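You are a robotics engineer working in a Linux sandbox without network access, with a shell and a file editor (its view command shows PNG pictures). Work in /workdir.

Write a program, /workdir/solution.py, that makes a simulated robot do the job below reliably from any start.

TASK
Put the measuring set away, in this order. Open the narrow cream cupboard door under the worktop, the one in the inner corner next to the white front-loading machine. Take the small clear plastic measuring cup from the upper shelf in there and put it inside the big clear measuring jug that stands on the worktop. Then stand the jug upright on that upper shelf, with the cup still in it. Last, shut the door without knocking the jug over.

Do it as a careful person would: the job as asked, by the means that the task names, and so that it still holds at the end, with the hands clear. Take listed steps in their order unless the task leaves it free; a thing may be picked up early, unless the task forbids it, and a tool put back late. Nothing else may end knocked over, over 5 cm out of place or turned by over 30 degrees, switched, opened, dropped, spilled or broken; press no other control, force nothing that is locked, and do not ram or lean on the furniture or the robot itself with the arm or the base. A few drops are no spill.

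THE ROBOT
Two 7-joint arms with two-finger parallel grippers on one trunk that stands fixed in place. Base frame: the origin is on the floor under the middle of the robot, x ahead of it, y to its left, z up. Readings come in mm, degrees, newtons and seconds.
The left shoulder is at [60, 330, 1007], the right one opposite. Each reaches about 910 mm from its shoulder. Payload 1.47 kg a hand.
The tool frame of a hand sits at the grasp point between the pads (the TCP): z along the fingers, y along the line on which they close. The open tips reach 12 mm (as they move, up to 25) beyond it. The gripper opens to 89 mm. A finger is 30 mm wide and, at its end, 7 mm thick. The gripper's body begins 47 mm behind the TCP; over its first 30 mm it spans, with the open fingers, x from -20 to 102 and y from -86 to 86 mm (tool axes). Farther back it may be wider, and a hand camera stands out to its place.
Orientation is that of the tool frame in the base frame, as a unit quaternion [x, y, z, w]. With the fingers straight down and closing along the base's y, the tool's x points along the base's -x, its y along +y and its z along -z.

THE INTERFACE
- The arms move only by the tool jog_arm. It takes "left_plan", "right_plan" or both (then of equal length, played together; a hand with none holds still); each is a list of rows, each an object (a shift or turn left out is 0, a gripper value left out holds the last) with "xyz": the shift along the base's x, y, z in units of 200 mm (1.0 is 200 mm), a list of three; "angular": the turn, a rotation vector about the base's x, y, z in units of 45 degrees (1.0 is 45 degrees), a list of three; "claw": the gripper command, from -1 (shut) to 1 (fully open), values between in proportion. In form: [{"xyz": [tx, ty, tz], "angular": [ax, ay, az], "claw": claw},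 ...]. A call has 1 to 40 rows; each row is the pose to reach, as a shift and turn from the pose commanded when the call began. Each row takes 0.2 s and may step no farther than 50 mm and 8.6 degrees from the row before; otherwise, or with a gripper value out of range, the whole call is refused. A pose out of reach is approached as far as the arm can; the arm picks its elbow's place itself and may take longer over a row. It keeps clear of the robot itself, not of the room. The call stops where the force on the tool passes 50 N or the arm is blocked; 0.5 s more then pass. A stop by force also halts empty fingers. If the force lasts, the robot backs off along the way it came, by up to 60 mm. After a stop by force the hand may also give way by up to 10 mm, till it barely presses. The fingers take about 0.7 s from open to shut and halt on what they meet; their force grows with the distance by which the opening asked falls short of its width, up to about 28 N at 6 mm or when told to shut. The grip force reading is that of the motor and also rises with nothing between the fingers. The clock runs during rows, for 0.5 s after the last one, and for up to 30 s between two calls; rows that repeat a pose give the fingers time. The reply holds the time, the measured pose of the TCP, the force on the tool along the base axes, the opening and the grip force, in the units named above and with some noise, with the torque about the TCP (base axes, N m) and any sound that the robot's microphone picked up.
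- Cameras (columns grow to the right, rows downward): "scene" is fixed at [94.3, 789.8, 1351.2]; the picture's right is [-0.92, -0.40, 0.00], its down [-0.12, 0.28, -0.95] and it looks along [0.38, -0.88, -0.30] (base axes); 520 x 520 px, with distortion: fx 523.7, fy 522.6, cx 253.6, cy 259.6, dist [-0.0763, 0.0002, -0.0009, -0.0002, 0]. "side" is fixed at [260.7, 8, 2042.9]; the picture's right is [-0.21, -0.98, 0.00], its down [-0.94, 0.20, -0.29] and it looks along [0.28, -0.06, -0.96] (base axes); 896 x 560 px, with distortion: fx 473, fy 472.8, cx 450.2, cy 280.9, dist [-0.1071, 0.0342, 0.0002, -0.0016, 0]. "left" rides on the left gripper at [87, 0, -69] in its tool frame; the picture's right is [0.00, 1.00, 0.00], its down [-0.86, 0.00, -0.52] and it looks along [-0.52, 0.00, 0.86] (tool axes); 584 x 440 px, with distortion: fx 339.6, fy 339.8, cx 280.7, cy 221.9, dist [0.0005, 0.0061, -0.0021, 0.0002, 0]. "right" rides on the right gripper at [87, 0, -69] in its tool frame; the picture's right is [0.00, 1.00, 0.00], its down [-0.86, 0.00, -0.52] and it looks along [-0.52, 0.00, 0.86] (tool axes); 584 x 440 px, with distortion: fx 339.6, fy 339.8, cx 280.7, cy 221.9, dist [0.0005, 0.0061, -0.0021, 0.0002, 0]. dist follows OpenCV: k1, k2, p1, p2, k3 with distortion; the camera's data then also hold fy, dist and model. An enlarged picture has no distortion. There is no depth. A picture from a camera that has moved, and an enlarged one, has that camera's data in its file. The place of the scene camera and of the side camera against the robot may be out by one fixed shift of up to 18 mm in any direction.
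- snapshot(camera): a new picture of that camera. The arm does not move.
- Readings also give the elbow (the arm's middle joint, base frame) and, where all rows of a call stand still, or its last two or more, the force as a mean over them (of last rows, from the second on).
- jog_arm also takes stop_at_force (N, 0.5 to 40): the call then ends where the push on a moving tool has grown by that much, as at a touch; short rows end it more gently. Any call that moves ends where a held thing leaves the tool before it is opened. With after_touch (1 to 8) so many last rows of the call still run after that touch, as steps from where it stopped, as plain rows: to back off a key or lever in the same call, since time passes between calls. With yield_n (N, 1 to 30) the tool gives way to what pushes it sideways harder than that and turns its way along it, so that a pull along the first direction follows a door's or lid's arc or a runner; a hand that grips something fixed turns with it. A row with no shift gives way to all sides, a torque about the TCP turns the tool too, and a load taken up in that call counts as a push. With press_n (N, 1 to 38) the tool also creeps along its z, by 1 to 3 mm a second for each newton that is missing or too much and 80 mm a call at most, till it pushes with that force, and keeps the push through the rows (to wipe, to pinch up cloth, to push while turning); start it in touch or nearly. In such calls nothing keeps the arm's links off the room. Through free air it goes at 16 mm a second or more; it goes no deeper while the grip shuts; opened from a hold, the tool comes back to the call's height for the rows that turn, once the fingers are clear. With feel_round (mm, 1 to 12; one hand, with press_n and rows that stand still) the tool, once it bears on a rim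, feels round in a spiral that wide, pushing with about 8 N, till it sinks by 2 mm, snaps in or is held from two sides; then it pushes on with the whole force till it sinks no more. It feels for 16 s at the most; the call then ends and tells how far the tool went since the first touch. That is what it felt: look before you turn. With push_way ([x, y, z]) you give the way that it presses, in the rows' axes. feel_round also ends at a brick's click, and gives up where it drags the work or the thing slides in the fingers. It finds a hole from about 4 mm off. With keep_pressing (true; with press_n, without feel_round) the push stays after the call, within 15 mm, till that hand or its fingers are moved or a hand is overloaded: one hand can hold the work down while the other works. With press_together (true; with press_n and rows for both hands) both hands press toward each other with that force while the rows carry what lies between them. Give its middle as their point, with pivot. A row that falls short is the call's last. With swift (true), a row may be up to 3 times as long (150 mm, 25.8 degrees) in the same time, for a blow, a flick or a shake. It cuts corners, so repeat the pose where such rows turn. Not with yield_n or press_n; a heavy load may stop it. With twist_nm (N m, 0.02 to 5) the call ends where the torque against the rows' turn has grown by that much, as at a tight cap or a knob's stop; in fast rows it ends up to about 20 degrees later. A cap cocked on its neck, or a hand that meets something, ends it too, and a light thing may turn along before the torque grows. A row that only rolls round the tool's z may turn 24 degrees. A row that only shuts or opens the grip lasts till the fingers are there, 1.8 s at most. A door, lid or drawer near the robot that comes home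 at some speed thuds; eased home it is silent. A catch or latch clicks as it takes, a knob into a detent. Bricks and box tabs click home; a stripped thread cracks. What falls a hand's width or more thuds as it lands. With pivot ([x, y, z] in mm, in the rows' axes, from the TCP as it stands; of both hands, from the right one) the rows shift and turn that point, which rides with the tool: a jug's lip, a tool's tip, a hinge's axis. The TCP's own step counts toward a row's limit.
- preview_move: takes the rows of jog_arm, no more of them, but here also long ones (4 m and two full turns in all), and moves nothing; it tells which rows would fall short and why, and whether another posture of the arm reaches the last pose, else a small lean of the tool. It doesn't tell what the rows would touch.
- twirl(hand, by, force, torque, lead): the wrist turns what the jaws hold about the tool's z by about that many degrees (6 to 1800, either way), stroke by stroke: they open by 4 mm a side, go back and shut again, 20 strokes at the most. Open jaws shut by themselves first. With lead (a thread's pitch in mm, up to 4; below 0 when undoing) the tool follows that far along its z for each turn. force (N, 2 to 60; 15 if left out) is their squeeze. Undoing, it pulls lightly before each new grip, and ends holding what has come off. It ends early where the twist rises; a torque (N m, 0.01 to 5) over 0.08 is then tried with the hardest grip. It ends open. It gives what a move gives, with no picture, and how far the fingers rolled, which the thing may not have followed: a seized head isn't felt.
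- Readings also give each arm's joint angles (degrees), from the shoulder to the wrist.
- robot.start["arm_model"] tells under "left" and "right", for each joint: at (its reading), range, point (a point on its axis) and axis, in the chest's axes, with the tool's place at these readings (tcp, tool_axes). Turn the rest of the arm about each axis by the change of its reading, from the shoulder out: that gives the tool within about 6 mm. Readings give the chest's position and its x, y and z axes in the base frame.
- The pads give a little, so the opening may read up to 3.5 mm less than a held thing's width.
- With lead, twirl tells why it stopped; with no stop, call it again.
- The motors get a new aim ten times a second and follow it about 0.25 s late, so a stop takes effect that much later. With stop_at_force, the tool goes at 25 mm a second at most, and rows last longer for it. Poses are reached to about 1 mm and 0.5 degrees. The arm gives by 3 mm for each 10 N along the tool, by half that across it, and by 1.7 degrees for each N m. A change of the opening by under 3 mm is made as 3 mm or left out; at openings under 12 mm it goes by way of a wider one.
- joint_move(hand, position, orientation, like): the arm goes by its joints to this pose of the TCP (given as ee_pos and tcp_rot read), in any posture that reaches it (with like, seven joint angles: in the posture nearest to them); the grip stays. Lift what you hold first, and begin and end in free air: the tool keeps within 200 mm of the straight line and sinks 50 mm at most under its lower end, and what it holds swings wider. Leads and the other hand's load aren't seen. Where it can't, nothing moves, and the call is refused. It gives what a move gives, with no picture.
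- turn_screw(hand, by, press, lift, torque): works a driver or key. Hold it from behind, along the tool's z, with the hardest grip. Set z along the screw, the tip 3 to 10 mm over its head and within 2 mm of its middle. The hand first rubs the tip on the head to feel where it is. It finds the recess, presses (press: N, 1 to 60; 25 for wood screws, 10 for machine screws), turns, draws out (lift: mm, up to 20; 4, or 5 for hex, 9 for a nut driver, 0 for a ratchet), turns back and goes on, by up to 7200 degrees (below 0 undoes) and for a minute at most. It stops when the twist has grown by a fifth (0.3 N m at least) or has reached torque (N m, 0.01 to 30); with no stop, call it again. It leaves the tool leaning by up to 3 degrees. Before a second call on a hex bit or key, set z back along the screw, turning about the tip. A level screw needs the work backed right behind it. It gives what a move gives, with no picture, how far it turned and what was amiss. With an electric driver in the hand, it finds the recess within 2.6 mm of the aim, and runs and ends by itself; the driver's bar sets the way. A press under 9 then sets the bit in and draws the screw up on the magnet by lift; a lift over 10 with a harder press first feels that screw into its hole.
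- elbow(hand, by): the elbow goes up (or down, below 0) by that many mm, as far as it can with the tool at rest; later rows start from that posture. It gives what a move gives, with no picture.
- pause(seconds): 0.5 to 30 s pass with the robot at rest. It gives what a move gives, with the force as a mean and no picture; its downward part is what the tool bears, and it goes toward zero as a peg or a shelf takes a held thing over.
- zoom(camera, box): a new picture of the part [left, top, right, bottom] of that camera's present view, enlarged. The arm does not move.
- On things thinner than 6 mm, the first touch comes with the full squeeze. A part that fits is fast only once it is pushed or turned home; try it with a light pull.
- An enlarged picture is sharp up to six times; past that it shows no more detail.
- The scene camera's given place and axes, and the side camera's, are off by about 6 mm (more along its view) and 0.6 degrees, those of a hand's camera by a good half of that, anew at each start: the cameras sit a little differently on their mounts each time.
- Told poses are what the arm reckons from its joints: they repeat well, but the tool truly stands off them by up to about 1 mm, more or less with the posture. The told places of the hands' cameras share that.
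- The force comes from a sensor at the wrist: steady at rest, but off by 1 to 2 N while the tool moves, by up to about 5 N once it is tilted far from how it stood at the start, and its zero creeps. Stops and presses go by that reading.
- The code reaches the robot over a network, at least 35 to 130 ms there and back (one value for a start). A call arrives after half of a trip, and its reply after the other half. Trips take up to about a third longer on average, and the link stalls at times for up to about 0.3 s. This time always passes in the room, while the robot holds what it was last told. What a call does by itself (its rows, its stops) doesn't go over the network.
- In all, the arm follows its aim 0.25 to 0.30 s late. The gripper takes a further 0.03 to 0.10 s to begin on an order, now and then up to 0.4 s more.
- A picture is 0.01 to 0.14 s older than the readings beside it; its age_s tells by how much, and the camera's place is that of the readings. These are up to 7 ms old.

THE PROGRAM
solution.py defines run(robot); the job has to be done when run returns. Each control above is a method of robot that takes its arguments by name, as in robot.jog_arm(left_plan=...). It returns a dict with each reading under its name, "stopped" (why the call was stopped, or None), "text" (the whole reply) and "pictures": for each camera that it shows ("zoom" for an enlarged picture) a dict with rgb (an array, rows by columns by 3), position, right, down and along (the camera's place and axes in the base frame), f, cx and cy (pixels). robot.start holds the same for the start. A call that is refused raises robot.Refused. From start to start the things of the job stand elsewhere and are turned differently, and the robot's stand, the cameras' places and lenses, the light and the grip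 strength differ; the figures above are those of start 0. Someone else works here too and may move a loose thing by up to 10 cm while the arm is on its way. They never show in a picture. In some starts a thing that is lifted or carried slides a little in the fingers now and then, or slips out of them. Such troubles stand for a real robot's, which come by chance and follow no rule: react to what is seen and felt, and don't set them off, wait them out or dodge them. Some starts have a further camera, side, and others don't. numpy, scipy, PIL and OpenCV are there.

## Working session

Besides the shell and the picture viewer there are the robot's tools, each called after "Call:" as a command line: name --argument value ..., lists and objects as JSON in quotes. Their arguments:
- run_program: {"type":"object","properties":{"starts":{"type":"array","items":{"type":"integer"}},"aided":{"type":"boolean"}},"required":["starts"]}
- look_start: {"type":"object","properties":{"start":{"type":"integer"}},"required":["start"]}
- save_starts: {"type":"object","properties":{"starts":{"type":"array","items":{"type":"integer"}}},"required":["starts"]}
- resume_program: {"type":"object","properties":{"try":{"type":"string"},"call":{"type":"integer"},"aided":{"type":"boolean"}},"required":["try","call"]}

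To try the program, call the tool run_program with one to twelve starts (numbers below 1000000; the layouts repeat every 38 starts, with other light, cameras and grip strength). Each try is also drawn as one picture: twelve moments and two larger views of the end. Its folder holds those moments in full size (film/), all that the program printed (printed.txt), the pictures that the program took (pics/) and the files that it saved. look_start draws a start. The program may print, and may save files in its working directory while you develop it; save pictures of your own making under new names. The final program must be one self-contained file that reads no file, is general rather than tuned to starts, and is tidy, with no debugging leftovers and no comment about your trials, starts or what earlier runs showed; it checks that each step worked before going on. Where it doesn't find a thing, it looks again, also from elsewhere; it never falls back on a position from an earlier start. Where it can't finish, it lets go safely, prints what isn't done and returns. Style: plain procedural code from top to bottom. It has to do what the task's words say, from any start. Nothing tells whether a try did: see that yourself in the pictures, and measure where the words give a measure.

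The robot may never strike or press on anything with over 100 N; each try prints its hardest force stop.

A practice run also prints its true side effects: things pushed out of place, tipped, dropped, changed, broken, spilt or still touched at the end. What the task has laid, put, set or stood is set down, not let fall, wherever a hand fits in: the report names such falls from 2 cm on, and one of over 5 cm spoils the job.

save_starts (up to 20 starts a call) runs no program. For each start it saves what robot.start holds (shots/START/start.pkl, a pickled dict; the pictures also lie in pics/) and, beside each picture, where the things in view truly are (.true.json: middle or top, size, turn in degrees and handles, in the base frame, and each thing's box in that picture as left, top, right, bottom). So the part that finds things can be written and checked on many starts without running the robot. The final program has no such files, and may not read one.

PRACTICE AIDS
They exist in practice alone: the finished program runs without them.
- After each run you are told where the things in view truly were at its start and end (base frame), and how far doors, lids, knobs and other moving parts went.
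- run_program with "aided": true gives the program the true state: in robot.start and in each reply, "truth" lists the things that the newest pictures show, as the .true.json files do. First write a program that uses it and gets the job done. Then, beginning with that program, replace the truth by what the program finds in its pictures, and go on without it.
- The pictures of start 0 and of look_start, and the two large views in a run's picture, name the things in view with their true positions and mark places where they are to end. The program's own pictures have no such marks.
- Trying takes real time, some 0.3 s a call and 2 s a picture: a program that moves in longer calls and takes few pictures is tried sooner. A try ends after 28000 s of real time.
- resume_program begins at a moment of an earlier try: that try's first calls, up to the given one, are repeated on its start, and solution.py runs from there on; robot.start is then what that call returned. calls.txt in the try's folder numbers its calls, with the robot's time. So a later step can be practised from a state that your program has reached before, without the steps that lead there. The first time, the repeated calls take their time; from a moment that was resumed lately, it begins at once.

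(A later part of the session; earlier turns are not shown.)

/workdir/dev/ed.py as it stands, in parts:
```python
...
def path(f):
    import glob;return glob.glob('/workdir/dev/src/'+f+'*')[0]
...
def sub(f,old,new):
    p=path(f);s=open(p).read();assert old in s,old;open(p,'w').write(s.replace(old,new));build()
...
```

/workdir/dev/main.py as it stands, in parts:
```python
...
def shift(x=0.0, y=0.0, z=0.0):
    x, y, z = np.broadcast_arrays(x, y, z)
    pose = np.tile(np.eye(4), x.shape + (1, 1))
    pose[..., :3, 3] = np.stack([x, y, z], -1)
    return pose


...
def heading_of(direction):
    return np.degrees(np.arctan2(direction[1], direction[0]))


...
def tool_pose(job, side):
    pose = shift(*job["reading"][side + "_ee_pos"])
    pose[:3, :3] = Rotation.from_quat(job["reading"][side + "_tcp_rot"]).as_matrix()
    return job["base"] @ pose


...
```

```bash
cd /workdir; ls; ls -d tries/* runs/* 2>/dev/null | tail -30; cat dev/src/30_move.py
```

```text
dev
pics
runs
shots
solution.py
start0
runs/060_start0
runs/060_start7
runs/061_start197
runs/062_start198
runs/062_start199
runs/062_start200
runs/062_start201
runs/062_start202
runs/062_start203
runs/062_start204
runs/062_start205
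runs/062_start206
runs/062_start207
runs/062_start208
runs/062_start209
runs/063_start210
runs/063_start211
runs/063_start212
runs/063_start213
runs/063_start214
runs/063_start215
runs/063_start216
runs/063_start217
runs/063_start218
runs/063_start219
runs/063_start220
runs/063_start221
runs/064_start219
runs/065_start219
runs/066_start219
# ---------------------------------------------------------------- moving

def joints_of(job, side):
    return np.array(job["reading"][side + "_joint angles"], float)


def gap_of(job, side):
    return job["reading"][side + "_finger_gap"]


def tool_pose(job, side):
    pose = shift(*job["reading"][side + "_ee_pos"])
    pose[:3, :3] = Rotation.from_quat(job["reading"][side + "_tcp_rot"]).as_matrix()
    return job["base"] @ pose


def jog(job, side, poses, **stops):
    """One call of jog_arm through the poses; tells whether it ran to its end."""
    moves, turns = difference(job["room"] @ tool_pose(job, side), job["room"] @ poses)
    rows = [{"xyz": (move / 200).tolist(), "angular": (turn / 45).tolist()} for move, turn in zip(moves, turns)]
    job["reading"] = job["robot"].jog_arm(**{side + "_plan": rows}, **stops)
    return job["reading"]["stopped"] is None


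def glide(job, side, poses, speed=30.0, **stops):
    """Move through the poses at up to speed mm a row, easing in and out; tells whether it got to the end."""
    way = [tool_pose(job, side)]
    for pose in np.reshape(poses, (-1, 4, 4)):
        way.extend(between(way[-1], pose, 1.0, 0.2))
    rows, done = [], 0
    while done < len(way) - 1:
        done += int(min(speed, 3 + np.sqrt(20 * done), 2 + np.sqrt(12 * (len(way) - done))))
        rows.append(way[min(done, len(way) - 1)])
    return all(jog(job, side, part, **stops) for part in np.array_split(rows, (len(rows) + 39) // 40))


def retreat(job, side, way, speed=20.0):
    """Go back along a way, from wherever on it the hand is."""
    nearest = np.argmin(np.linalg.norm(difference(tool_pose(job, side), way)[0], axis=1))
    glide(job, side, way[max(nearest - 1, 0)::-1], speed)


def set_gap(job, side, gap):
    job["reading"] = job["robot"].jog_arm(**{side + "_plan": [{"claw": float(2 * gap / WIDE_OPEN - 1)}]})
    return gap_of(job, side)


def set_elbow(job, side, posture):
    """Swing the elbow toward a posture, if there is room; the robot stops 4 mm short of what is asked."""
    arm = job["arms"][side]
    for _ in range(2):
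        now = joints_of(job, side)[None]
        postures, eases = swing(arm, now, posture)
        rise = float(elbow_height(arm, postures[:, -1])[0] - elbow_height(arm, now)[0])
        if (abs(rise) < 2 or np.abs(postures[:, -1] - now).max() < 2
                or free_margins(job, side, postures, eases)[0].min() < LEAST - 4):
            return
        job["reading"] = job["robot"].elbow(hand=side, by=rise + 4 * np.sign(rise))


def settle_elbow(job, side, task, way):
    """Swing the elbow to where the way has the most room; tells whether that is enough."""
    arm, amounts = job["arms"][side], np.linspace(-60, 60, 41)
    joints = np.tile(joints_of(job, side), (len(amounts), 1))
    postures, eases = swing(arm, joints, joints + amounts[:, None] * raising(arm, joints))
    room = np.minimum(free_margins(job, side, postures, eases)[0].min(1),
                      task_margins(job, side, task, np.tile(way, (len(amounts), 1, 1, 1)), postures[:, -1]))
    best = np.argmax(np.minimum(room, AMPLE) - np.abs(amounts) / 10)
    if room[best] > LEAST - 2:
        set_elbow(job, side, postures[best, -1])
    return task_margins(job, side, task, way[None], joints_of(job, side))[0] > LEAST - 3


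def make_room(job, side):
    """Go straight out of a tight spot, the way that gains the most room."""
    directions = job["random"].normal(size=(120, 3))
    lengths = np.linspace(0, 140, 15)
    moves = directions.T[:, :, None] / np.linalg.norm(directions, axis=1)[:, None] * lengths
    ways = shift(*moves) @ tool_pose(job, side)
    postures, eases = follow(job["arms"][side], joints_of(job, side), ways)
    room = margins(job, side, postures, eases, gap_of(job, side), held_balls(job))
    lowest = np.minimum.accumulate(room, axis=1)
    merit = np.where(lowest > room[:, :1] - 1, np.minimum(room, 2 * AMPLE) - lengths / 6, -1e3)
    way, step = np.unravel_index(np.argmax(merit), merit.shape)
    if step and room[0, 0] < 1.5 * AMPLE:
        glide(job, side, ways[way, step], 20)


def drive(job, side, task, route):
    """Go along a planned route, checking on the way that the rest of it still has room and nothing has slid."""
    arm, held = job["arms"][side], job["held"]
    if held is None and abs(gap_of(job, side) - job["travel gap"]) > 4:
        set_gap(job, side, job["travel gap"])
    postures = route["postures"]
    for leg, posture in zip(leg_poses(job, side, postures[:-1], postures[1:]), postures[1:]):
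        if free_margins(job, side, *follow(arm, joints_of(job, side), leg[None]))[0].min() < LEAST - 4:
            return False
        ran = glide(job, side, leg, 38 if held is None else 28)
        measure_grasp(job, side)
        if not (ran and holds_as(job, side, held)):
            return False
        set_elbow(job, side, posture)
    move, turn = difference(tool_pose(job, side), route["way"][0])
    return np.linalg.norm(move) < 8 and np.linalg.norm(turn) < 3 and settle_elbow(job, side, task, route["way"])


def lose_hold(job, side):
    """Note that the held thing has left the hand; it is likely to be below it."""
    (name, grasp), job["held"] = job["held"], None
    x, y, z = (tool_pose(job, side) @ np.linalg.inv(grasp))[:3, 3]
    job["things"][name], job["sure"][name] = shift(x, y, SHELF if z < WORKTOP_UNDERSIDE else WORKTOP), False


def still_held(job, side):
    if job["held"] is not None and gap_of(job, side) < 1.5:
        lose_hold(job, side)
    return job["held"] is not None


def holds_as(job, side, held):
    """Whether what the hand held, if anything, still sits in it as it did."""
    return held is None or still_held(job, side) and slippage(job["held"][1], held[1]) < SLIP


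def reach_with(job, side, task):
    """Bring one hand to the beginning of one of the task's ways; that way, or None."""
    held = job["held"]
    for _ in range(4 if task else 0):
        job["travel gap"] = task["gap"] if held is None else gap_of(job, side)
        make_room(job, side)
        route = plan_route(job, side, task) or plan_route(job, side, task)
        if route is None:
            return None
        job["parked"].discard(side)
        arrived = drive(job, side, task, route)
        if not holds_as(job, side, held):
            return None
        if arrived:
            return route["way"]
    return None


def parking_postures(job, dice, side):
    """Folded postures, turned to various sides, and how well each keeps out of the corner."""
    postures = np.hstack(spread(dice, (-100, 40), (-35, -20), (0, 0), (75, 90), (0, 0), (95, 115), (-130, 130)))
    places = forward(job["arms"][side], postures)[0][:, :2, 3]
    return postures, np.minimum(np.linalg.norm(places - [-100, -300], axis=1), 620) / 5 - np.abs(postures[:, 0]) / 10


def parking_task(job, dice, side):
    postures, liking = parking_postures(job, dice, side)
    return make_task(forward(job["arms"][side], postures)[0][:, None], gap_of(job, side), liking=liking)


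def park(job, side):
    if side not in job["parked"] and reach_with(job, side, options(job, side, parking_task, side)) is not None:
        job["parked"].add(side)


def options_alone(job, side, maker, *details):
    """The options that an arm has once the other one is parked."""
    other = SIDES[side == "left"]
    if other not in job["parked"]:
        postures, liking = parking_postures(job, job["random"].random((200, 7)), other)
        job = {**job, "reading": {**job["reading"], other + "_joint angles": postures[np.argmax(liking)]}}
    return options(job, side, maker, *details)


def reach(job, maker, *details):
    """Bring the hand that suits a task best to its beginning; the hand and the way, or two None."""
    ranked = []
    for side in SIDES:
        task = options_alone(job, side, maker, *details)
        if task:
            ranked.append((merits_of(task).max() - 15 * (side in job["parked"]), side, task))
    for _, side, task in sorted(ranked, key=lambda entry: -entry[0]):
        park(job, SIDES[side == "left"])
        way = reach_with(job, side, task)
        if way is not None:
            return side, way
    return None, None
```

```bash
cd /workdir; cat dev/src/80_run.py; cat dev/src/45_find.py; cat dev/s_full.py; cat dev/build.sh dev/ed.py
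```

```text
# ---------------------------------------------------------------- the job

def worked(job, step):
    try:
        return step(job)
    except job["robot"].Refused as refusal:
        print("The robot refused a call:", refusal)
        return False


def run(robot):
    job = {
        "robot": robot, "start": robot.start, "reading": robot.start, "random": np.random.default_rng(0),
        "room": np.eye(4), "base": np.eye(4), "cameras": {side: CAMERA for side in SIDES}, "door": 0.0,
        "things": {}, "sure": {"cup": False, "jug": False}, "unseen": [],
        "held": None, "holder": None, "turning over": False, "travel gap": WIDE_OPEN,
        "worker": None, "parked": set(), "restaged": 0,
        "stock": {}, "trodden": {side: [robot.start[side + "_joint angles"]] for side in SIDES},
    }
    steps = [(survey, "find the cupboard and the jug"),
             (open_door, "open the door"),
             (nest_cup, "put the cup into the jug"),
             (shelve_jug, "stand the jug on the shelf"),
             (shut_door, "shut the door")]
    while steps and worked(job, steps[0][0]):
        steps.pop(0)
    if steps:
        worked(job, let_go)
        print("Not done:", "; ".join(words for _, words in steps))
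# ---------------------------------------------------------------- fitting shapes to pictures

def edges_of(lines):
    """Short edges along the inner ones of lines that lie side by side on a surface, where it bends or ends.

    Each has its two ends and the normals of the two faces that meet in it; a repeated line is a border.
    """
    lines = np.array(np.broadcast_arrays(*lines), float)
    a, b = lines[1:-1, :-1], lines[1:-1, 1:]
    faces = np.array([np.cross(b - a, beside[:, :-1] - a) for beside in (lines[:-2], lines[2:])])
    faces /= np.linalg.norm(faces, axis=-1, keepdims=True) + 1e-9
    return np.stack([a, b, *faces], 2)[np.linalg.norm(faces.sum(0), axis=-1) > 0.05].astype(np.float32)


def dotted(corners, step):
    corners = np.array(corners, float)
    return np.vstack([np.linspace(a, b, 1 + int(np.linalg.norm(b - a) / step), endpoint=False)
                      for a, b in zip(corners, corners[1:])] + [corners[-1]])


def tube_edges(rings):
    """The edges of a surface through the rings, closed at the first one."""
    return np.vstack([edges_of([rings[0].mean(0), *rings, rings[-1]]),
                      edges_of([rings[:, -2], *rings.swapaxes(0, 1)])])


def shape_of(name, close_by=False):
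    """The edges of the cup or the jug; from close by, the jug also shows its floor and both faces of its wall."""
    around = np.linspace(0, 360, 33)
    radii, heights = dotted(PROFILES[name], 20 if name == "jug" else 12).T[:, :, None]
    if name == "cup":
        return tube_edges((spin("z", around) @ shift(radii, 0, heights))[..., :3, 3])
    radii = radii + JUG_SPOUT * (heights / JUG_HEIGHT) ** 6 * np.exp(-((around - 180) / 18) ** 2)
    outer, inner = ((spin("z", around) @ shift(radii + more, 0, heights))[..., :3, 3] for more in (close_by, -3.5))
    x, z, wide, thick = dotted(HANDLE[::-1], 16).T[:, :, None]
    oval = np.linspace(0, 2 * np.pi, 11)
    sections = shift(x, 0, z) @ spin("y", heading_of([np.gradient(z, axis=0), np.gradient(x, axis=0)]))
    edges = [tube_edges(outer), tube_edges((sections @ shift(thick * np.cos(oval), wide * np.sin(oval)))[..., :3, 3])]
    if close_by:
        floor = (spin("z", around) @ shift(47.5, 0, JUG_FLOOR - 1))[:, :3, 3]
        edges += [edges_of([inner[:, -2], *inner.swapaxes(0, 1)]), edges_of([floor.mean(0), floor, floor])]
    return np.vstack(edges)


def edge_maps(view, tint):
    """At several blurs, for each pixel: the slope of the tint, the lie of any edge, and whether it is unhidden."""
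    logs = np.log(cv2.GaussianBlur(view["rgb"].astype(np.float32), (0, 0), 1.1) + 10)
    channels = logs @ np.array([tint, GREYER, (0.2, 0.3, 0.2)], np.float32).T
    slopes = cv2.Sobel(channels, -1, 1, 0) + 1j * cv2.Sobel(channels, -1, 0, 1)
    slopes /= 2.5 * np.median(np.abs(slopes), (0, 1)) + 1e-3
    rising, lie = slopes[..., 0], (slopes[..., 1:] ** 2).sum(-1)
    rising, lie = (part / (1 + cv2.dilate(np.abs(part), np.ones((5, 5)))) for part in (rising, lie))
    maps = np.dstack([rising.real, rising.imag, lie.real, lie.imag, view["unhidden"]]) * view["unhidden"][..., None]
    return [cv2.GaussianBlur(maps.astype(np.float32), (0, 0), blur) for blur in BLURS]


def agreement(view, maps, edges, poses):
    """For each pose of a shape, how many pixels of its outline agree with the picture, are in sight, and there are."""
    in_camera = (np.linalg.inv(view["pose"]) @ poses).astype(np.float32)
    eyes = np.linalg.inv(in_camera)[:, :3, 3]
    solid = sum(np.sign(eyes @ edges[:, face].T - (edges[:, 0] * edges[:, face]).sum(1)) for face in (2, 3))
    which, edge = np.nonzero(solid)
    to_pixels = view["lens"].astype(np.float32) @ in_camera[:, :3]
    ends = [((to_pixels[:, :, :3] @ edges[:, end].T)[which, :, edge] + to_pixels[which, :, 3]).T for end in (0, 1)]
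    ahead = np.minimum(ends[0][2], ends[1][2]) > 40
    a, b = (np.where(ahead, (x + 1j * y) / np.maximum(depth, 40), -9) for x, y, depth in ends)
    length, middle = np.abs(b - a) + 1e-6, (a + b) / 2
    inward = -1j * (b - a) / length * np.sign(solid[which, edge])
    seen = sample(maps, np.transpose([middle.real, middle.imag]).clip(-9, 9999)).T * length
    agreed = ((seen[0] - 1j * seen[1]) * inward + (seen[2] - 1j * seen[3]) * inward ** 2).real
    return np.array([np.bincount(which, part, len(poses)) for part in (agreed, seen[4], length)])


def varied_best(dice, merit, count, radius):
    """The best of the dice; one counts for less with every better one near it."""
    order = np.argsort(-merit)[:800]
    crowd = np.tril(spatial.distance.cdist(dice[order], dice[order]) < radius).sum(1)
    return order[np.argsort(-merit[order] * crowd ** -0.3, kind="stable")[:count]]


def best_fit(job, views, tint, edges, poses_of, ranges):
    """Search the ranges, their middles most, for the numbers whose pose lays a shape best on the pictures.

    Gives that pose, how well its outline agrees with the pictures, and what share of it is in sight.
    """
    random, maps = job["random"], [edge_maps(view, tint) for view in views]
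    dice = 0.5 + random.uniform(-0.5, 0.5, (8000, 1, len(ranges))) * random.uniform(0, 5, (8000, 1, 1)).clip(0, 1)
    for level, blur in enumerate(BLURS):
        for _ in range(8):
            poses = poses_of(*spread(dice.reshape(-1, len(ranges)), *ranges))[:, 0]
            agreed, in_sight, whole = sum(agreement(view, its[level], edges, poses) for view, its in zip(views, maps))
            likely = 1 + 0.15 * np.exp(-35 * ((dice - 0.5) ** 2).sum(2))
            merit = likely * (agreed / (in_sight + 30) ** 0.25 / (whole + 30) ** 0.25).reshape(likely.shape)
            best = dice[np.arange(len(dice)), merit.argmax(1)]
            best = best[varied_best(best, merit.max(1), 96 >> level, blur / 50)]
            best[-1] = 0.5
            size = len(best), 8 << level
            steps = random.normal(size=(*size, len(ranges))) * blur * 10 ** random.uniform(-3.2, -1.4, (*size, 1))
            steps += random.uniform(-0.6, 0.6, steps.shape) * (random.random(steps.shape) < 0.06)
            steps += (random.choice(best, size) - best[:, None]) * random.uniform(-2, 0.6, (*size, 1)).clip(0)
            steps[:, 0] = 0
            dice = 1 - np.abs(1 - np.abs(best[:, None] + steps))
    best = np.argmax(merit)
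    return poses[best], agreed[best] / (in_sight[best] + 30), in_sight[best] / whole[best]


import sys;sys.path.insert(0,'/workdir/dev')
import spy
def run(robot): spy.go(robot)
#!/bin/bash
cat /workdir/dev/src/*.py > /workdir/dev/main.py
"""put(file, text): replace the top-level functions defined in text; drop(file, names); sub(file, old, new)"""
import re,subprocess
def span(s,name):
    m=re.search(r'^def '+name+r'\(',s,re.M)
    if not m: return None
    n=re.search(r'^(def |# ----|[A-Z_]+[ ,])',s[m.end():],re.M)
    return m.start(),(m.end()+n.start() if n else len(s))
def path(f):
    import glob;return glob.glob('/workdir/dev/src/'+f+'*')[0]
def put(f,text,after=None):
    p=path(f);s=open(p).read();last=after
    for part in re.split(r'^(?=def )',text,flags=re.M)[1:]:
        name=re.match(r'def (\w+)',part).group(1);part=part.rstrip()+'\n\n\n';sp=span(s,name)
        if sp is None: e=span(s,last)[1] if last else len(s);sp=(e,e)
        s=s[:sp[0]]+part+s[sp[1]:];last=name
    open(p,'w').write(s);build()
def drop(f,*names):
    p=path(f);s=open(p).read()
    for n in names: a,b=span(s,n);s=s[:a]+s[b:]
    open(p,'w').write(s);build()
def sub(f,old,new):
    p=path(f);s=open(p).read();assert old in s,old;open(p,'w').write(s.replace(old,new));build()
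def build(): subprocess.run('/workdir/dev/build.sh')
```

```bash
cd /workdir; ls runs/063_start219 runs/064_start219; tail -40 runs/063_start219/calls.txt | cut -c1-260; for r in 064 065 066; do echo $r; cut -c1-700 runs/${r}_start219/printed.txt | head -30; done
```

```text
runs/063_start219:
calls.txt
film
film.png
pics
printed.txt
solution.py

runs/064_start219:
calls.txt
film
film.png
printed.txt
solution.py
111 292.0 s jog_arm
112 292.0 s snapshot
113 296.4 s jog_arm
114 296.4 s snapshot
115 300.6 s jog_arm
116 300.6 s snapshot
117 312.7 s jog_arm
118 316.4 s jog_arm
119 317.4 s jog_arm
120 321.6 s jog_arm
121 321.7 s snapshot
122 322.9 s zoom
123 329.3 s jog_arm
124 332.2 s jog_arm
125 333.7 s elbow
126 334.7 s elbow
127 341.5 s jog_arm
128 342.5 s elbow
129 345.9 s jog_arm
130 347.0 s elbow
131 349.1 s jog_arm
132 354.1 s jog_arm
133 357.9 s jog_arm
134 359.3 s jog_arm
135 366.2 s jog_arm
136 369.9 s jog_arm
137 371.0 s elbow
138 373.5 s jog_arm
139 375.6 s jog_arm
140 378.0 s jog_arm
141 380.4 s jog_arm
142 381.7 s jog_arm
143 388.5 s jog_arm
144 392.8 s jog_arm
145 394.8 s jog_arm
146 395.9 s elbow
147 398.0 s jog_arm
148 401.4 s jog_arm
149 404.4 s jog_arm
150 405.7 s jog_arm
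064
clock: 357.9
left_ee_pos: [367.8, 525.3, 1280.7]
left_tcp_rot: [0.555, 0.823, 0.108, 0.047]
left_force: [-0.2, 0.2, -0.3]
left_moment: [-0.02, -0.04, -0.01]
left_finger_gap: 88.9
left_finger_force: 0.1
left_joint angles: [32.5, -30.3, -35.7, 86.6, -25.0, 105.0, 101.4]
left_elbow: [-17.0, 415.0, 1280.9]
right_ee_pos: [553.0, -120.4, 856.4]
right_tcp_rot: [-0.029, 0.856, -0.372, 0.358]
right_force: [-8.5, 5.7, -0.5]
right_moment: [0.03, -0.06, 0.17]
right_finger_gap: 0.0
right_finger_force: 23.0
right_joint angles: [-16.0, 63.6, 77.3, 117.2, -111.2, 115.8, -90.9]
right_elbow: [331.1, -354.9, 1127.0]
right joints allow a turn about the tool's z of: [300.0, -80.0]
chest position: [-0.2, 0.2, 1007.1]
chest axes: [[1.0, 0.0, 0.0002], [0.0, 1.0, -0.0001], [-0.0002, 0.0001, 1.0]]
heard: click
TCP in true room [ -28.71 -269.69  856.4 ] z [ 0.88  0.01 -0.47] F [-10.04  -1.98  -0.5 ]
tip corners [[   0.41 -262.79  858.2 ]
 [  -4.58 -253.5   848.99]
 [  -8.62 -285.23  840.46]
 [ -13.62 -275.94  831.25]]
065
clock: 380.4
left_ee_pos: [367.8, 525.2, 1280.8]
left_tcp_rot: [0.555, 0.823, 0.108, 0.047]
left_force: [-0.1, -0.1, -0.3]
left_moment: [0.03, -0.02, 0.0]
left_finger_gap: 88.9
left_finger_force: 0.1
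left_joint angles: [32.4, -30.3, -35.7, 86.6, -24.9, 104.9, 101.4]
left_elbow: [-17.0, 415.0, 1281.9]
right_ee_pos: [555.8, -116.6, 845.7]
right_tcp_rot: [0.45, 0.802, -0.161, 0.358]
right_force: [-9.9, 5.1, 0.4]
right_moment: [-0.02, -0.03, -0.06]
right_finger_gap: 0.0
right_finger_force: 22.9
right_joint angles: [-13.7, 50.9, 68.8, 108.4, -87.6, 95.8, -36.7]
right_elbow: [304.1, -338.9, 1177.0]
right joints allow a turn about the tool's z of: [210.0, -130.0]
chest position: [-0.2, 0.2, 1007.1]
chest axes: [[1.0, 0.0, 0.0002], [0.0, 1.0, -0.0001], [-0.0002, 0.0001, 1.0]]
TCP in true room [ -29.42 -265.02  845.7 ] z [ 0.71 -0.11 -0.69] F [-10.61  -3.39   0.4 ]
tip corners [[  -2.99 -277.37  838.75]
 [  -0.08 -263.71  839.64]
 [ -23.04 -271.68  817.17]
 [ -20.13 -258.02  818.06]]
066
clock: 404.4
left_ee_pos: [367.8, 525.2, 1280.8]
left_tcp_rot: [0.555, 0.823, 0.108, 0.047]
left_force: [-0.3, -0.1, -0.4]
left_moment: [0.03, -0.05, 0.0]
left_finger_gap: 88.9
left_finger_force: 0.1
left_joint angles: [32.3, -30.3, -35.7, 86.6, -24.9, 104.9, 101.4]
left_elbow: [-17.0, 415.0, 1281.9]
right_ee_pos: [564.9, -108.6, 833.3]
right_tcp_rot: [0.087, 0.793, -0.414, 0.439]
right_force: [-10.8, 4.0, 1.3]
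right_moment: [-0.02, -0.14, 0.0]
right_finger_gap: 0.0
right_finger_force: 23.0
right_joint angles: [9.3, 53.4, 48.8, 104.8, -99.7, 109.2, -71.0]
right_elbow: [306.1, -249.9, 1154.0]
right joints allow a turn about the tool's z of: [250.0, -100.0]
chest position: [-0.3, 0.2, 1007.1]
chest axes: [[1.0, 0.0, 0.0003], [0.0, 1.0, -0.0001], [-0.0003, 0.0001, 1.0]]
TCP in true room [ -28.64 -252.93  833.3 ] z [ 0.96 -0.08 -0.27] F [-10.47  -4.81   1.3 ]
tip corners [[   0.01 -251.76  842.07]
 [  -1.39 -240.44  833.95]
 [  -7.93 -269.26  819.04]
 [  -9.33 -257.94  810.92]]
```

```bash
cd /workdir; cat dev/src/40_see.py; cat dev/spy.py
```

```text
# ---------------------------------------------------------------- pictures

def as_view(job, side, picture):
    """A hand's picture without distortion, with its lens matrix and the camera's pose in the room."""
    lens = np.array([[picture["f"], 0, picture["cx"]], [0, picture.get("fy", picture["f"]), picture["cy"]], [0, 0, 1]])
    rgb = np.ascontiguousarray(picture["rgb"])
    if picture.get("dist") is not None:
        maps = cv2.initUndistortRectifyMap(lens, np.array(picture["dist"]), None, lens, rgb.shape[1::-1], cv2.CV_32FC1)
        rgb = cv2.remap(rgb, *maps, cv2.INTER_CUBIC, borderMode=cv2.BORDER_REPLICATE)
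    pose = tool_pose(job, side) @ job["cameras"][side]
    axes = Rotation.from_matrix(np.transpose([picture[k] for k in ("right", "down", "along")]))
    pose[:3, :3] = job["base"][:3, :3] @ axes.as_matrix()
    return {"rgb": rgb, "lens": lens, "pose": pose, "unhidden": np.ones(rgb.shape[:2], np.uint8)}


def project(view, points):
    """Pixels of points of the room; those behind the camera land far outside."""
    seen = (np.asarray(points, float) - view["pose"][:3, 3]) @ view["pose"][:3, :3] @ view["lens"].T
    return np.where(seen[..., 2:] > 5, seen[..., :2] / np.maximum(seen[..., 2:], 5), -1e4)


def hand_view(job, side, picture):
    """The view of a hand's camera, in which the fingers are marked as hiding things."""
    view, tool, gap = as_view(job, side, picture), tool_pose(job, side), gap_of(job, side)
    for sign in (1, -1):
        for sections in zip(FINGER_SECTIONS, FINGER_SECTIONS[1:]):
            corners = [(x, sign * (gap / 2 + y), tip_reach(gap) - back)
                       for back, *ys in sections for y in ys for x in (-15, 15)]
            pixels = project(view, apply(tool, np.array(corners))).astype(np.int32)
            cv2.fillConvexPoly(view["unhidden"], cv2.convexHull(pixels), 0)
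    view["unhidden"] = cv2.erode(view["unhidden"], np.ones((9, 9)))
    return view


def snapshot(job, side):
    return hand_view(job, side, job["robot"].snapshot(camera=side)["pictures"][side])


def zoom_on(job, side, view, centre, radius):
    """An enlarged picture of a ball of the room in the hand's present view; None if it can't be enlarged."""
    middle, size = project(view, centre), np.array(view["rgb"].shape[1::-1])
    part = radius * view["lens"][0, 0] / ((centre - view["pose"][:3, 3]) @ view["pose"][:3, 2]) / size[1]
    if (middle < 0).any() or (middle > size).any() or part > 0.33:
        return None
    half = size * max(part, 1 / 12)
    middle = np.clip(middle, half, size - half)
    box = np.concatenate([middle - half, middle + half]).round().astype(int).tolist()
    return hand_view(job, side, job["robot"].zoom(camera=side, box=box)["pictures"]["zoom"])


def look_task(job, dice, target, distances, yaws, pitches, rolls=(-180, 180)):
    """Point the hand's camera at the target; the middles of the ranges are liked best."""
    distance, yaw, pitch, roll, aside, over = spread(dice, distances, yaws, pitches, rolls, (-8, 8), (0, 8))
    camera = (shift(*target) @ aim(yaw, pitch, roll + 90) @ shift(z=-distance) @ spin("y", aside) @ spin("x", -over))
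    return make_task(camera @ np.linalg.inv(CAMERA), WIDE_OPEN, liking=-20 * ((dice[:, :3] - 0.5) ** 2).sum(1))


def sample(image, pixels):
    """The image's values at these pixels, zero outside of it."""
    flat = np.reshape(pixels, (-1, 2)).astype(np.float32)
    padded = np.resize(flat, (len(flat) // 1000 + 1, 1000, 2))
    values = cv2.remap(image, padded, None, cv2.INTER_LINEAR).reshape(-1, *image.shape[2:])
    return values[:len(flat)].reshape(*np.shape(pixels)[:-1], *image.shape[2:])


"""Development only: logs calls, plans and fits of main.py."""
import os
os.environ['OMP_NUM_THREADS']='1'
import sys,time,pickle,numpy as np,cv2,traceback
import main as M, harness, data, sim, vis
np.set_printoptions(precision=1,suppress=True,linewidth=200)
def wrap(name,f):
    o=getattr(M,name);o=getattr(o,'orig',o)
    def g(*a,**k): return f(o,*a,**k)
    g.orig=o;g.__name__=name;setattr(M,name,g)
NODS=[]
KEY={'jug':'measuring jug','cup':'egg water measure'}
def true_line(job,name):
    t=job['robot'].T.get(KEY[name])
    if not t: return ''
    c=M.apply(job['base'],np.array([t['centre']],float))[0];s=''
    if name=='jug':
        h=M.apply(job['base'],np.array(t['handles'],float))[0];a=M.heading_of(h-c);c=c-15.2*M.spin('z',a)[:3,0];s=f'yaw {a:.0f}'
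    return f"| true {c[:2]} z {t['foot_top_z'][0]} {s} tilt {t['tilt']}"
def install():
    def best_fit(o,job,views,tint,edges,poses_of,ranges):
        r=o(job,views,tint,edges,poses_of,ranges);rb=job['robot'];rb.job=job;fr=sys._getframe(2);who=fr.f_code.co_name;name=fr.f_locals.get('name','')
        if who!='calibrate_camera':
            v=views[0];print(f'   FIT[{rb.n}] {who} {name} {r[0][:3,3]} yaw {M.heading_of(r[0][:,0]):.0f} tilt {np.degrees(np.arccos(r[0][2,2].clip(-1,1))):.0f} q {r[1]:.2f} share {r[2]:.2f}',true_line(job,name) if name else '')
            cv2.imwrite(f'f{rb.n:03d}.jpg',data.label(data.draw(v,edges,r[0]),f'{rb.n} {who} {r[1]:.2f}'))
            pickle.dump({**v,'truth':dict(rb.T),'room':job['room'],'fit':r,'name':name,'held':job['held'],'belief':dict(job['things']),'guess':fr.f_locals.get('guess'),'ranges':ranges,'tint':tint,'tool':fr.f_locals.get('tool')},open(f'w{rb.n:03d}_{who}.pkl','wb'))
        return r
    wrap('best_fit',best_fit)
    def measure(o,job,side):
        h=job['held'];n=job['robot'].n;o(job,side)
        if job['robot'].n>n:
            import wv;T=M.tool_pose(job,side);g=np.linalg.inv(wv.held_truth(job['robot'].T[KEY['jug']],job['base'],T))@T
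            print(f"   GRASP[{n+1}] moved {M.slippage(h[1],job['held'][1]):.0f} error {M.slippage(g,job['held'][1]):.0f} sure {job['sure']['jug']} true pads {(g@M.shift(z=10))[:3,3]} pitch {M.heading_of(-g[[0,2],2]):.0f}")
            if NODS:
                V=[]
                for a,b in NODS:
                    if a or b: M.glide(job,side,T@M.spin('x',a)@M.spin('y',b))
                    v=M.snapshot(job,side);U=M.tool_pose(job,side)
                    V.append({**v,'pose':np.linalg.inv(U)@v['pose'],'g':np.linalg.inv(wv.held_truth(job['robot'].T[KEY['jug']],job['base'],U))@U,'n':n,'tool':U,'before':h[1]})
                M.glide(job,side,T);pickle.dump(V,open(f'nod{n:03d}.pkl','wb'))
                if M.slippage(g,job['held'][1])>12: job['held']='jug',g;print('   (grasp set from truth)')
                job['sure']['jug']=True
    wrap('measure_grasp',measure)
    def plan(o,job,side,task):
        t=time.time();r=o(job,side,task);print('   route',side,len(task['room']),r and sim.route_least(job,side,r),round(time.time()-t,1));return r
    wrap('plan_route',plan)
    def options(o,job,side,maker,*d):
        t=time.time();r=o(job,side,maker,*d);print('   options',side,maker.__name__,r and (len(r['room']),round(r['room'].max())),round(time.time()-t,1));return r
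    wrap('options',options)
    def step(o,job,*a):
        n=o.__name__;job['robot'].job=job
        if n in('nest_cup','shelve_jug','shut_door','open_door','fetch_cup','lower_cup_into_jug','cover_and_draw'):
            pickle.dump({k:v for k,v in job.items() if k not in('robot','stock')},open(f"job{job['robot'].n:03d}_{n}.pkl",'wb'))
        print('>>',n,*[x for x in a if isinstance(x,(str,float,int))]);r=o(job,*a);print('<<',n,r);return r
    for n in 'survey search open_door nest_cup shelve_jug shut_door fetch_cup draw_cup_near cover_and_draw restage_jug set_aside pick lower lower_cup_into_jug lose_hold grip set_down'.split():
        if hasattr(M,n): wrap(n,step)
def go(robot,f=None):
    install();t=time.time();rb=harness.Log(robot)
    try: (f or M.run)(rb)
    except Exception: print('CRASH',traceback.format_exc())
    print('END real',round(time.time()-t),'clock',rb.job and rb.job['reading']['clock']);print(' '*3000)
```

```bash
cd /workdir/dev; python -c "
import ed
ed.sub('50','shift(x=14) @ way[18]], 4, stop_at_force=force))','shift(x=28) @ way[18]], 4, stop_at_force=force))')
"; python lint.py; diff main.py /tmp/main_061.py
cat > s_shut.py <<'E'
import sys;sys.path.insert(0,'/workdir/dev')
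import numpy as np, main as M
np.set_printoptions(precision=1,suppress=True)
og=M.glide
def glide(job,side,poses,speed=30.0,**stops):
    r=og(job,side,poses,speed,**stops)
    fr=sys._getframe(1)
    if fr.f_code.co_name=='push_door_shut' and stops:
        way=fr.f_locals['way']
        print('push',side,stops,'ran to end',r,'stopped',job['reading']['stopped'],'short',way[18,0,3]-M.tool_pose(job,side)[0,3],'force',job['reading'][side+'_force'])
        print('room',job['room'][:3,3],M.heading_of(job['room'][:,0]))
    return r
M.glide=glide
def run(robot): M.run(robot)
E
cp s_shut.py ../solution.py; grep -n "def refine_room" -A45 src/48_things.py
```

```text
unused []
look_task unused {'job'} missing set() shadow set()
cup_side_task unused {'job'} missing set() shadow set()
shelf_task unused {'job'} missing set() shadow set()
worked unused set() missing {'refusal'} shadow set()
1778 lines 0 big gaps
1213c1213
<                and not glide(job, side, [way[17], way[18], shift(x=28) @ way[18]], 4, stop_at_force=force))
---
>                and not glide(job, side, [way[17], way[18], shift(x=14) @ way[18]], 4, stop_at_force=force))
41:def refine_room(job, side):
42-    """Correct the room frame, across the line of sight, by the dark gap beside the shut door seen from close by."""
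43-    line = dotted([(0, -DOOR_WIDTH - 1.5, DOOR_TOP - 30), (0, -DOOR_WIDTH - 1.5, DOOR_TOP - 160)], 8)
44-    edges, view = edges_of([line + [0, aside, 0] for aside in (1.2, 1.2, -1.2, -1.2)]), snapshot(job, side)
45-    x, y = spin("z", heading_of(line[0] - view["pose"][:3, 3]))[:2, 1]
46-    off, quality, _ = best_fit(job, [view], DARKER, edges, lambda by: shift(by * x, by * y), [(-16, 16)])
47-    if quality > 0.5:
48-        set_room(job, job["room"] @ off)
49-
50-
51-def find_plant(job, view):
52-    """Note where the pot plant stands, by the green of its leaves."""
53-    red, green, blue = cv2.blur(view["rgb"], (3, 3)).astype(float).transpose(2, 0, 1)
54-    leaves = ((green > red) & (green > 1.35 * blue + 5)).astype(np.float32) * view["unhidden"]
55-    places = shift(*np.mgrid[0:640:5, -900:300:5], WORKTOP + 165)[..., :3, 3]
56-    cover = cv2.GaussianBlur(sample(leaves, project(view, places)), (0, 0), 10)
57-    if cover.max() > 0.2:
58-        job["things"]["plant"] = shift(*places.reshape(-1, 3)[cover.argmax(), :2], WORKTOP)
59-
60-
61-def in_cupboard(pose):
62-    return pose[2, 3] < WORKTOP_UNDERSIDE
63-
64-
65-def displacement(name, a, b):
66-    """How far any of a standing thing's posts lies apart between two poses."""
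67-    feet = apply(np.array([a, b]), np.array(POSTS[name]) * [1, 0, 0])
68-    return np.linalg.norm(feet[0] - feet[1], axis=1).max()
69-
70-
71-def fit_standing(job, view, name, guess, leeway):
72-    """The cup or the jug, upright on the guess's level and within leeway (x, y) of it; and whether it clearly shows.
73-
74-    A fainter outline will do where it confirms the thing's last place.
75-    """
76-    tint, enough = (GREYER, 0.37) if name == "jug" else (UNTINTED, 0.26) if in_cupboard(guess) else (YELLOWER, 0.46)
77-    ranges = [(-most, most) for most in leeway] + [(-190, 190)] * (name == "jug")
78-    pose, quality, share = best_fit(job, [view], tint, shape_of(name),
79-                                    lambda x, y, turn=0: shift(x, y) @ guess @ spin("z", turn), ranges)
80-    confirms = name in job["things"] and displacement(name, pose, job["things"][name]) < 25
81-    return pose, quality * min(share / 0.7, 1) ** 0.5 > enough * (0.8 if confirms else 1)
82-
83-
84-def locate(job, side, name, guess=None, leeway=(125, 125)):
85-    """Look from here for the cup or the jug, near a guess or else near its last place; tells whether it was found."""
86-    view = snapshot(job, side)
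```

Call:
run_program --starts '[219]'

```text
start 219: the program ran to its end; ended at 355 s after 135 calls; force stops 0; side effects: none; picture: runs/067_start219/film.png
truly, at the start (base frame, mm): corner cupboard door middle [640.0, -84.0, 530.0], turned to 0.0 degrees (shut 0.0, open 72.0); measuring jug middle [653.0, -185.0, 1008.0], turned -62.0 degrees
truly, at the end (base frame, mm): corner cupboard door middle [640.0, -84.0, 530.0], turned to -0.0 degrees (shut 0.0, open 72.0); egg water measure middle [799.0, -243.0, 575.0], turned 137.0 degrees; measuring jug middle [783.0, -230.0, 605.0], turned 143.0 degrees; top corner cupboard shelf top [858.0, -302.0, 533.0], turned -135.0 degrees
truly, parts that move: corner cupboard door turns from 0 (shut) to 72 (open) degrees: 0 at the start, 0 to 71.3 on the way, -0 at the end; tumble dryer programme dial turns from 0 (shut) to 300 (open) degrees: -0 at the start, -0 to -0 on the way, -0 at the end; tumble dryer power button slides from 0 (shut) to 2 (open) mm: -0 at the start, -0 to -0 on the way, -0 at the end; tumble dryer start button slides from 0 (shut) to 2 (open) mm: -0 at the start, -0 to -0 on the way, -0 at the end; tumble dryer door turns from 0 (shut) to 100 (open) degrees: 0 at the start, 0 to 0 on the way, 0 at the end; dishwasher door turns from 0 (shut) to 88 (open) degrees: -0 at the start, -0 to -0 on the way, -0 at the end
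push right {'stop_at_force': 10} ran to end False stopped stopped in row 17 (right hand): the force on the tool changed by as much as was asked; the commanded pose now lies on the row's line, as far along as the tool got short -6.289008106799546 force [-1.1, 0.2, 0.5]
room [763.1  56.2   0. ] -45.387871705519245
```

```bash
cd /workdir; cp dev/main.py solution.py; cp dev/main.py /tmp/main_068.py; rm -rf dev/src_068; cp -r dev/src dev/src_068; md5sum solution.py; head -40 solution.py
```

```text
e4873537340de5586a15661e0097e493  solution.py
"""Put the measuring set away: open the corner cupboard, put the small cup into the jug,
stand the jug on the upper shelf and shut the door.

A cup that stands deeper than the fingers reach is first drawn forward under the upturned jug.
The cup is then taken out by its sides, stood on the worktop, and lowered into the jug on spread
fingers, since the hand doesn't fit into the jug around it.

Lengths are in mm, angles in degrees, poses are 4x4 matrices. All work is done in the room frame,
which is found from the pictures: its origin is on the floor under the door's hinge, x points into
the cupboard, y to the left (toward the white machine) and z up.
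"""
import cv2
import numpy as np
from scipy import spatial
from scipy.sparse import csgraph
from scipy.spatial.transform import Rotation

SIDES = ("left", "right")

# The furniture.
WORKTOP, WORKTOP_UNDERSIDE, SHELF = 936.0, 896.0, 533.0
WALLS = np.array([-351.0, -18.0])
WORKTOP_CORNER = np.array([-21.0, 37.0])
DOOR_WIDTH, DOOR_THICKNESS, DOOR_TOP = 368.0, 18.0, 892.0
AJAR, DOOR_WIDEST = 22.0, 70.0
KNOB, KNOB_WIDTH = np.array([-24.0, -331.0, 852.0]), 33.0
FURNITURE = [
    ((-22, -1095, 896), (690, 700, 936)),       # worktop over the cupboard
    ((-2500, 37, 0), (0, 700, 945)),            # worktop over the machines
    ((-1300, -15, 0), (0, 700, 860)),           # machines with their controls
    ((-1300, -55, 220), (-100, 700, 720)),      # their doors
    ((-2500, 320, 1380), (300, 700, 2400)),     # wall cupboards
    ((-2500, 400, 0), (700, 900, 2400)),        # wall and what stands along it
    ((-2, -1070, 0), (600, -369, 900)),         # next cupboard
    ((-42, -830, 832), (0, -770, 872)),         # its knob
    ((19, -400, 0), (600, -351, 900)),          # right wall of the corner cupboard
    ((19, -18, 0), (600, 700, 900)),            # left wall
    ((19, -400, 875), (600, 0, 900)),           # top rail
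    ((63, -400, 0), (600, 0, 533)),             # upper shelf
]
```

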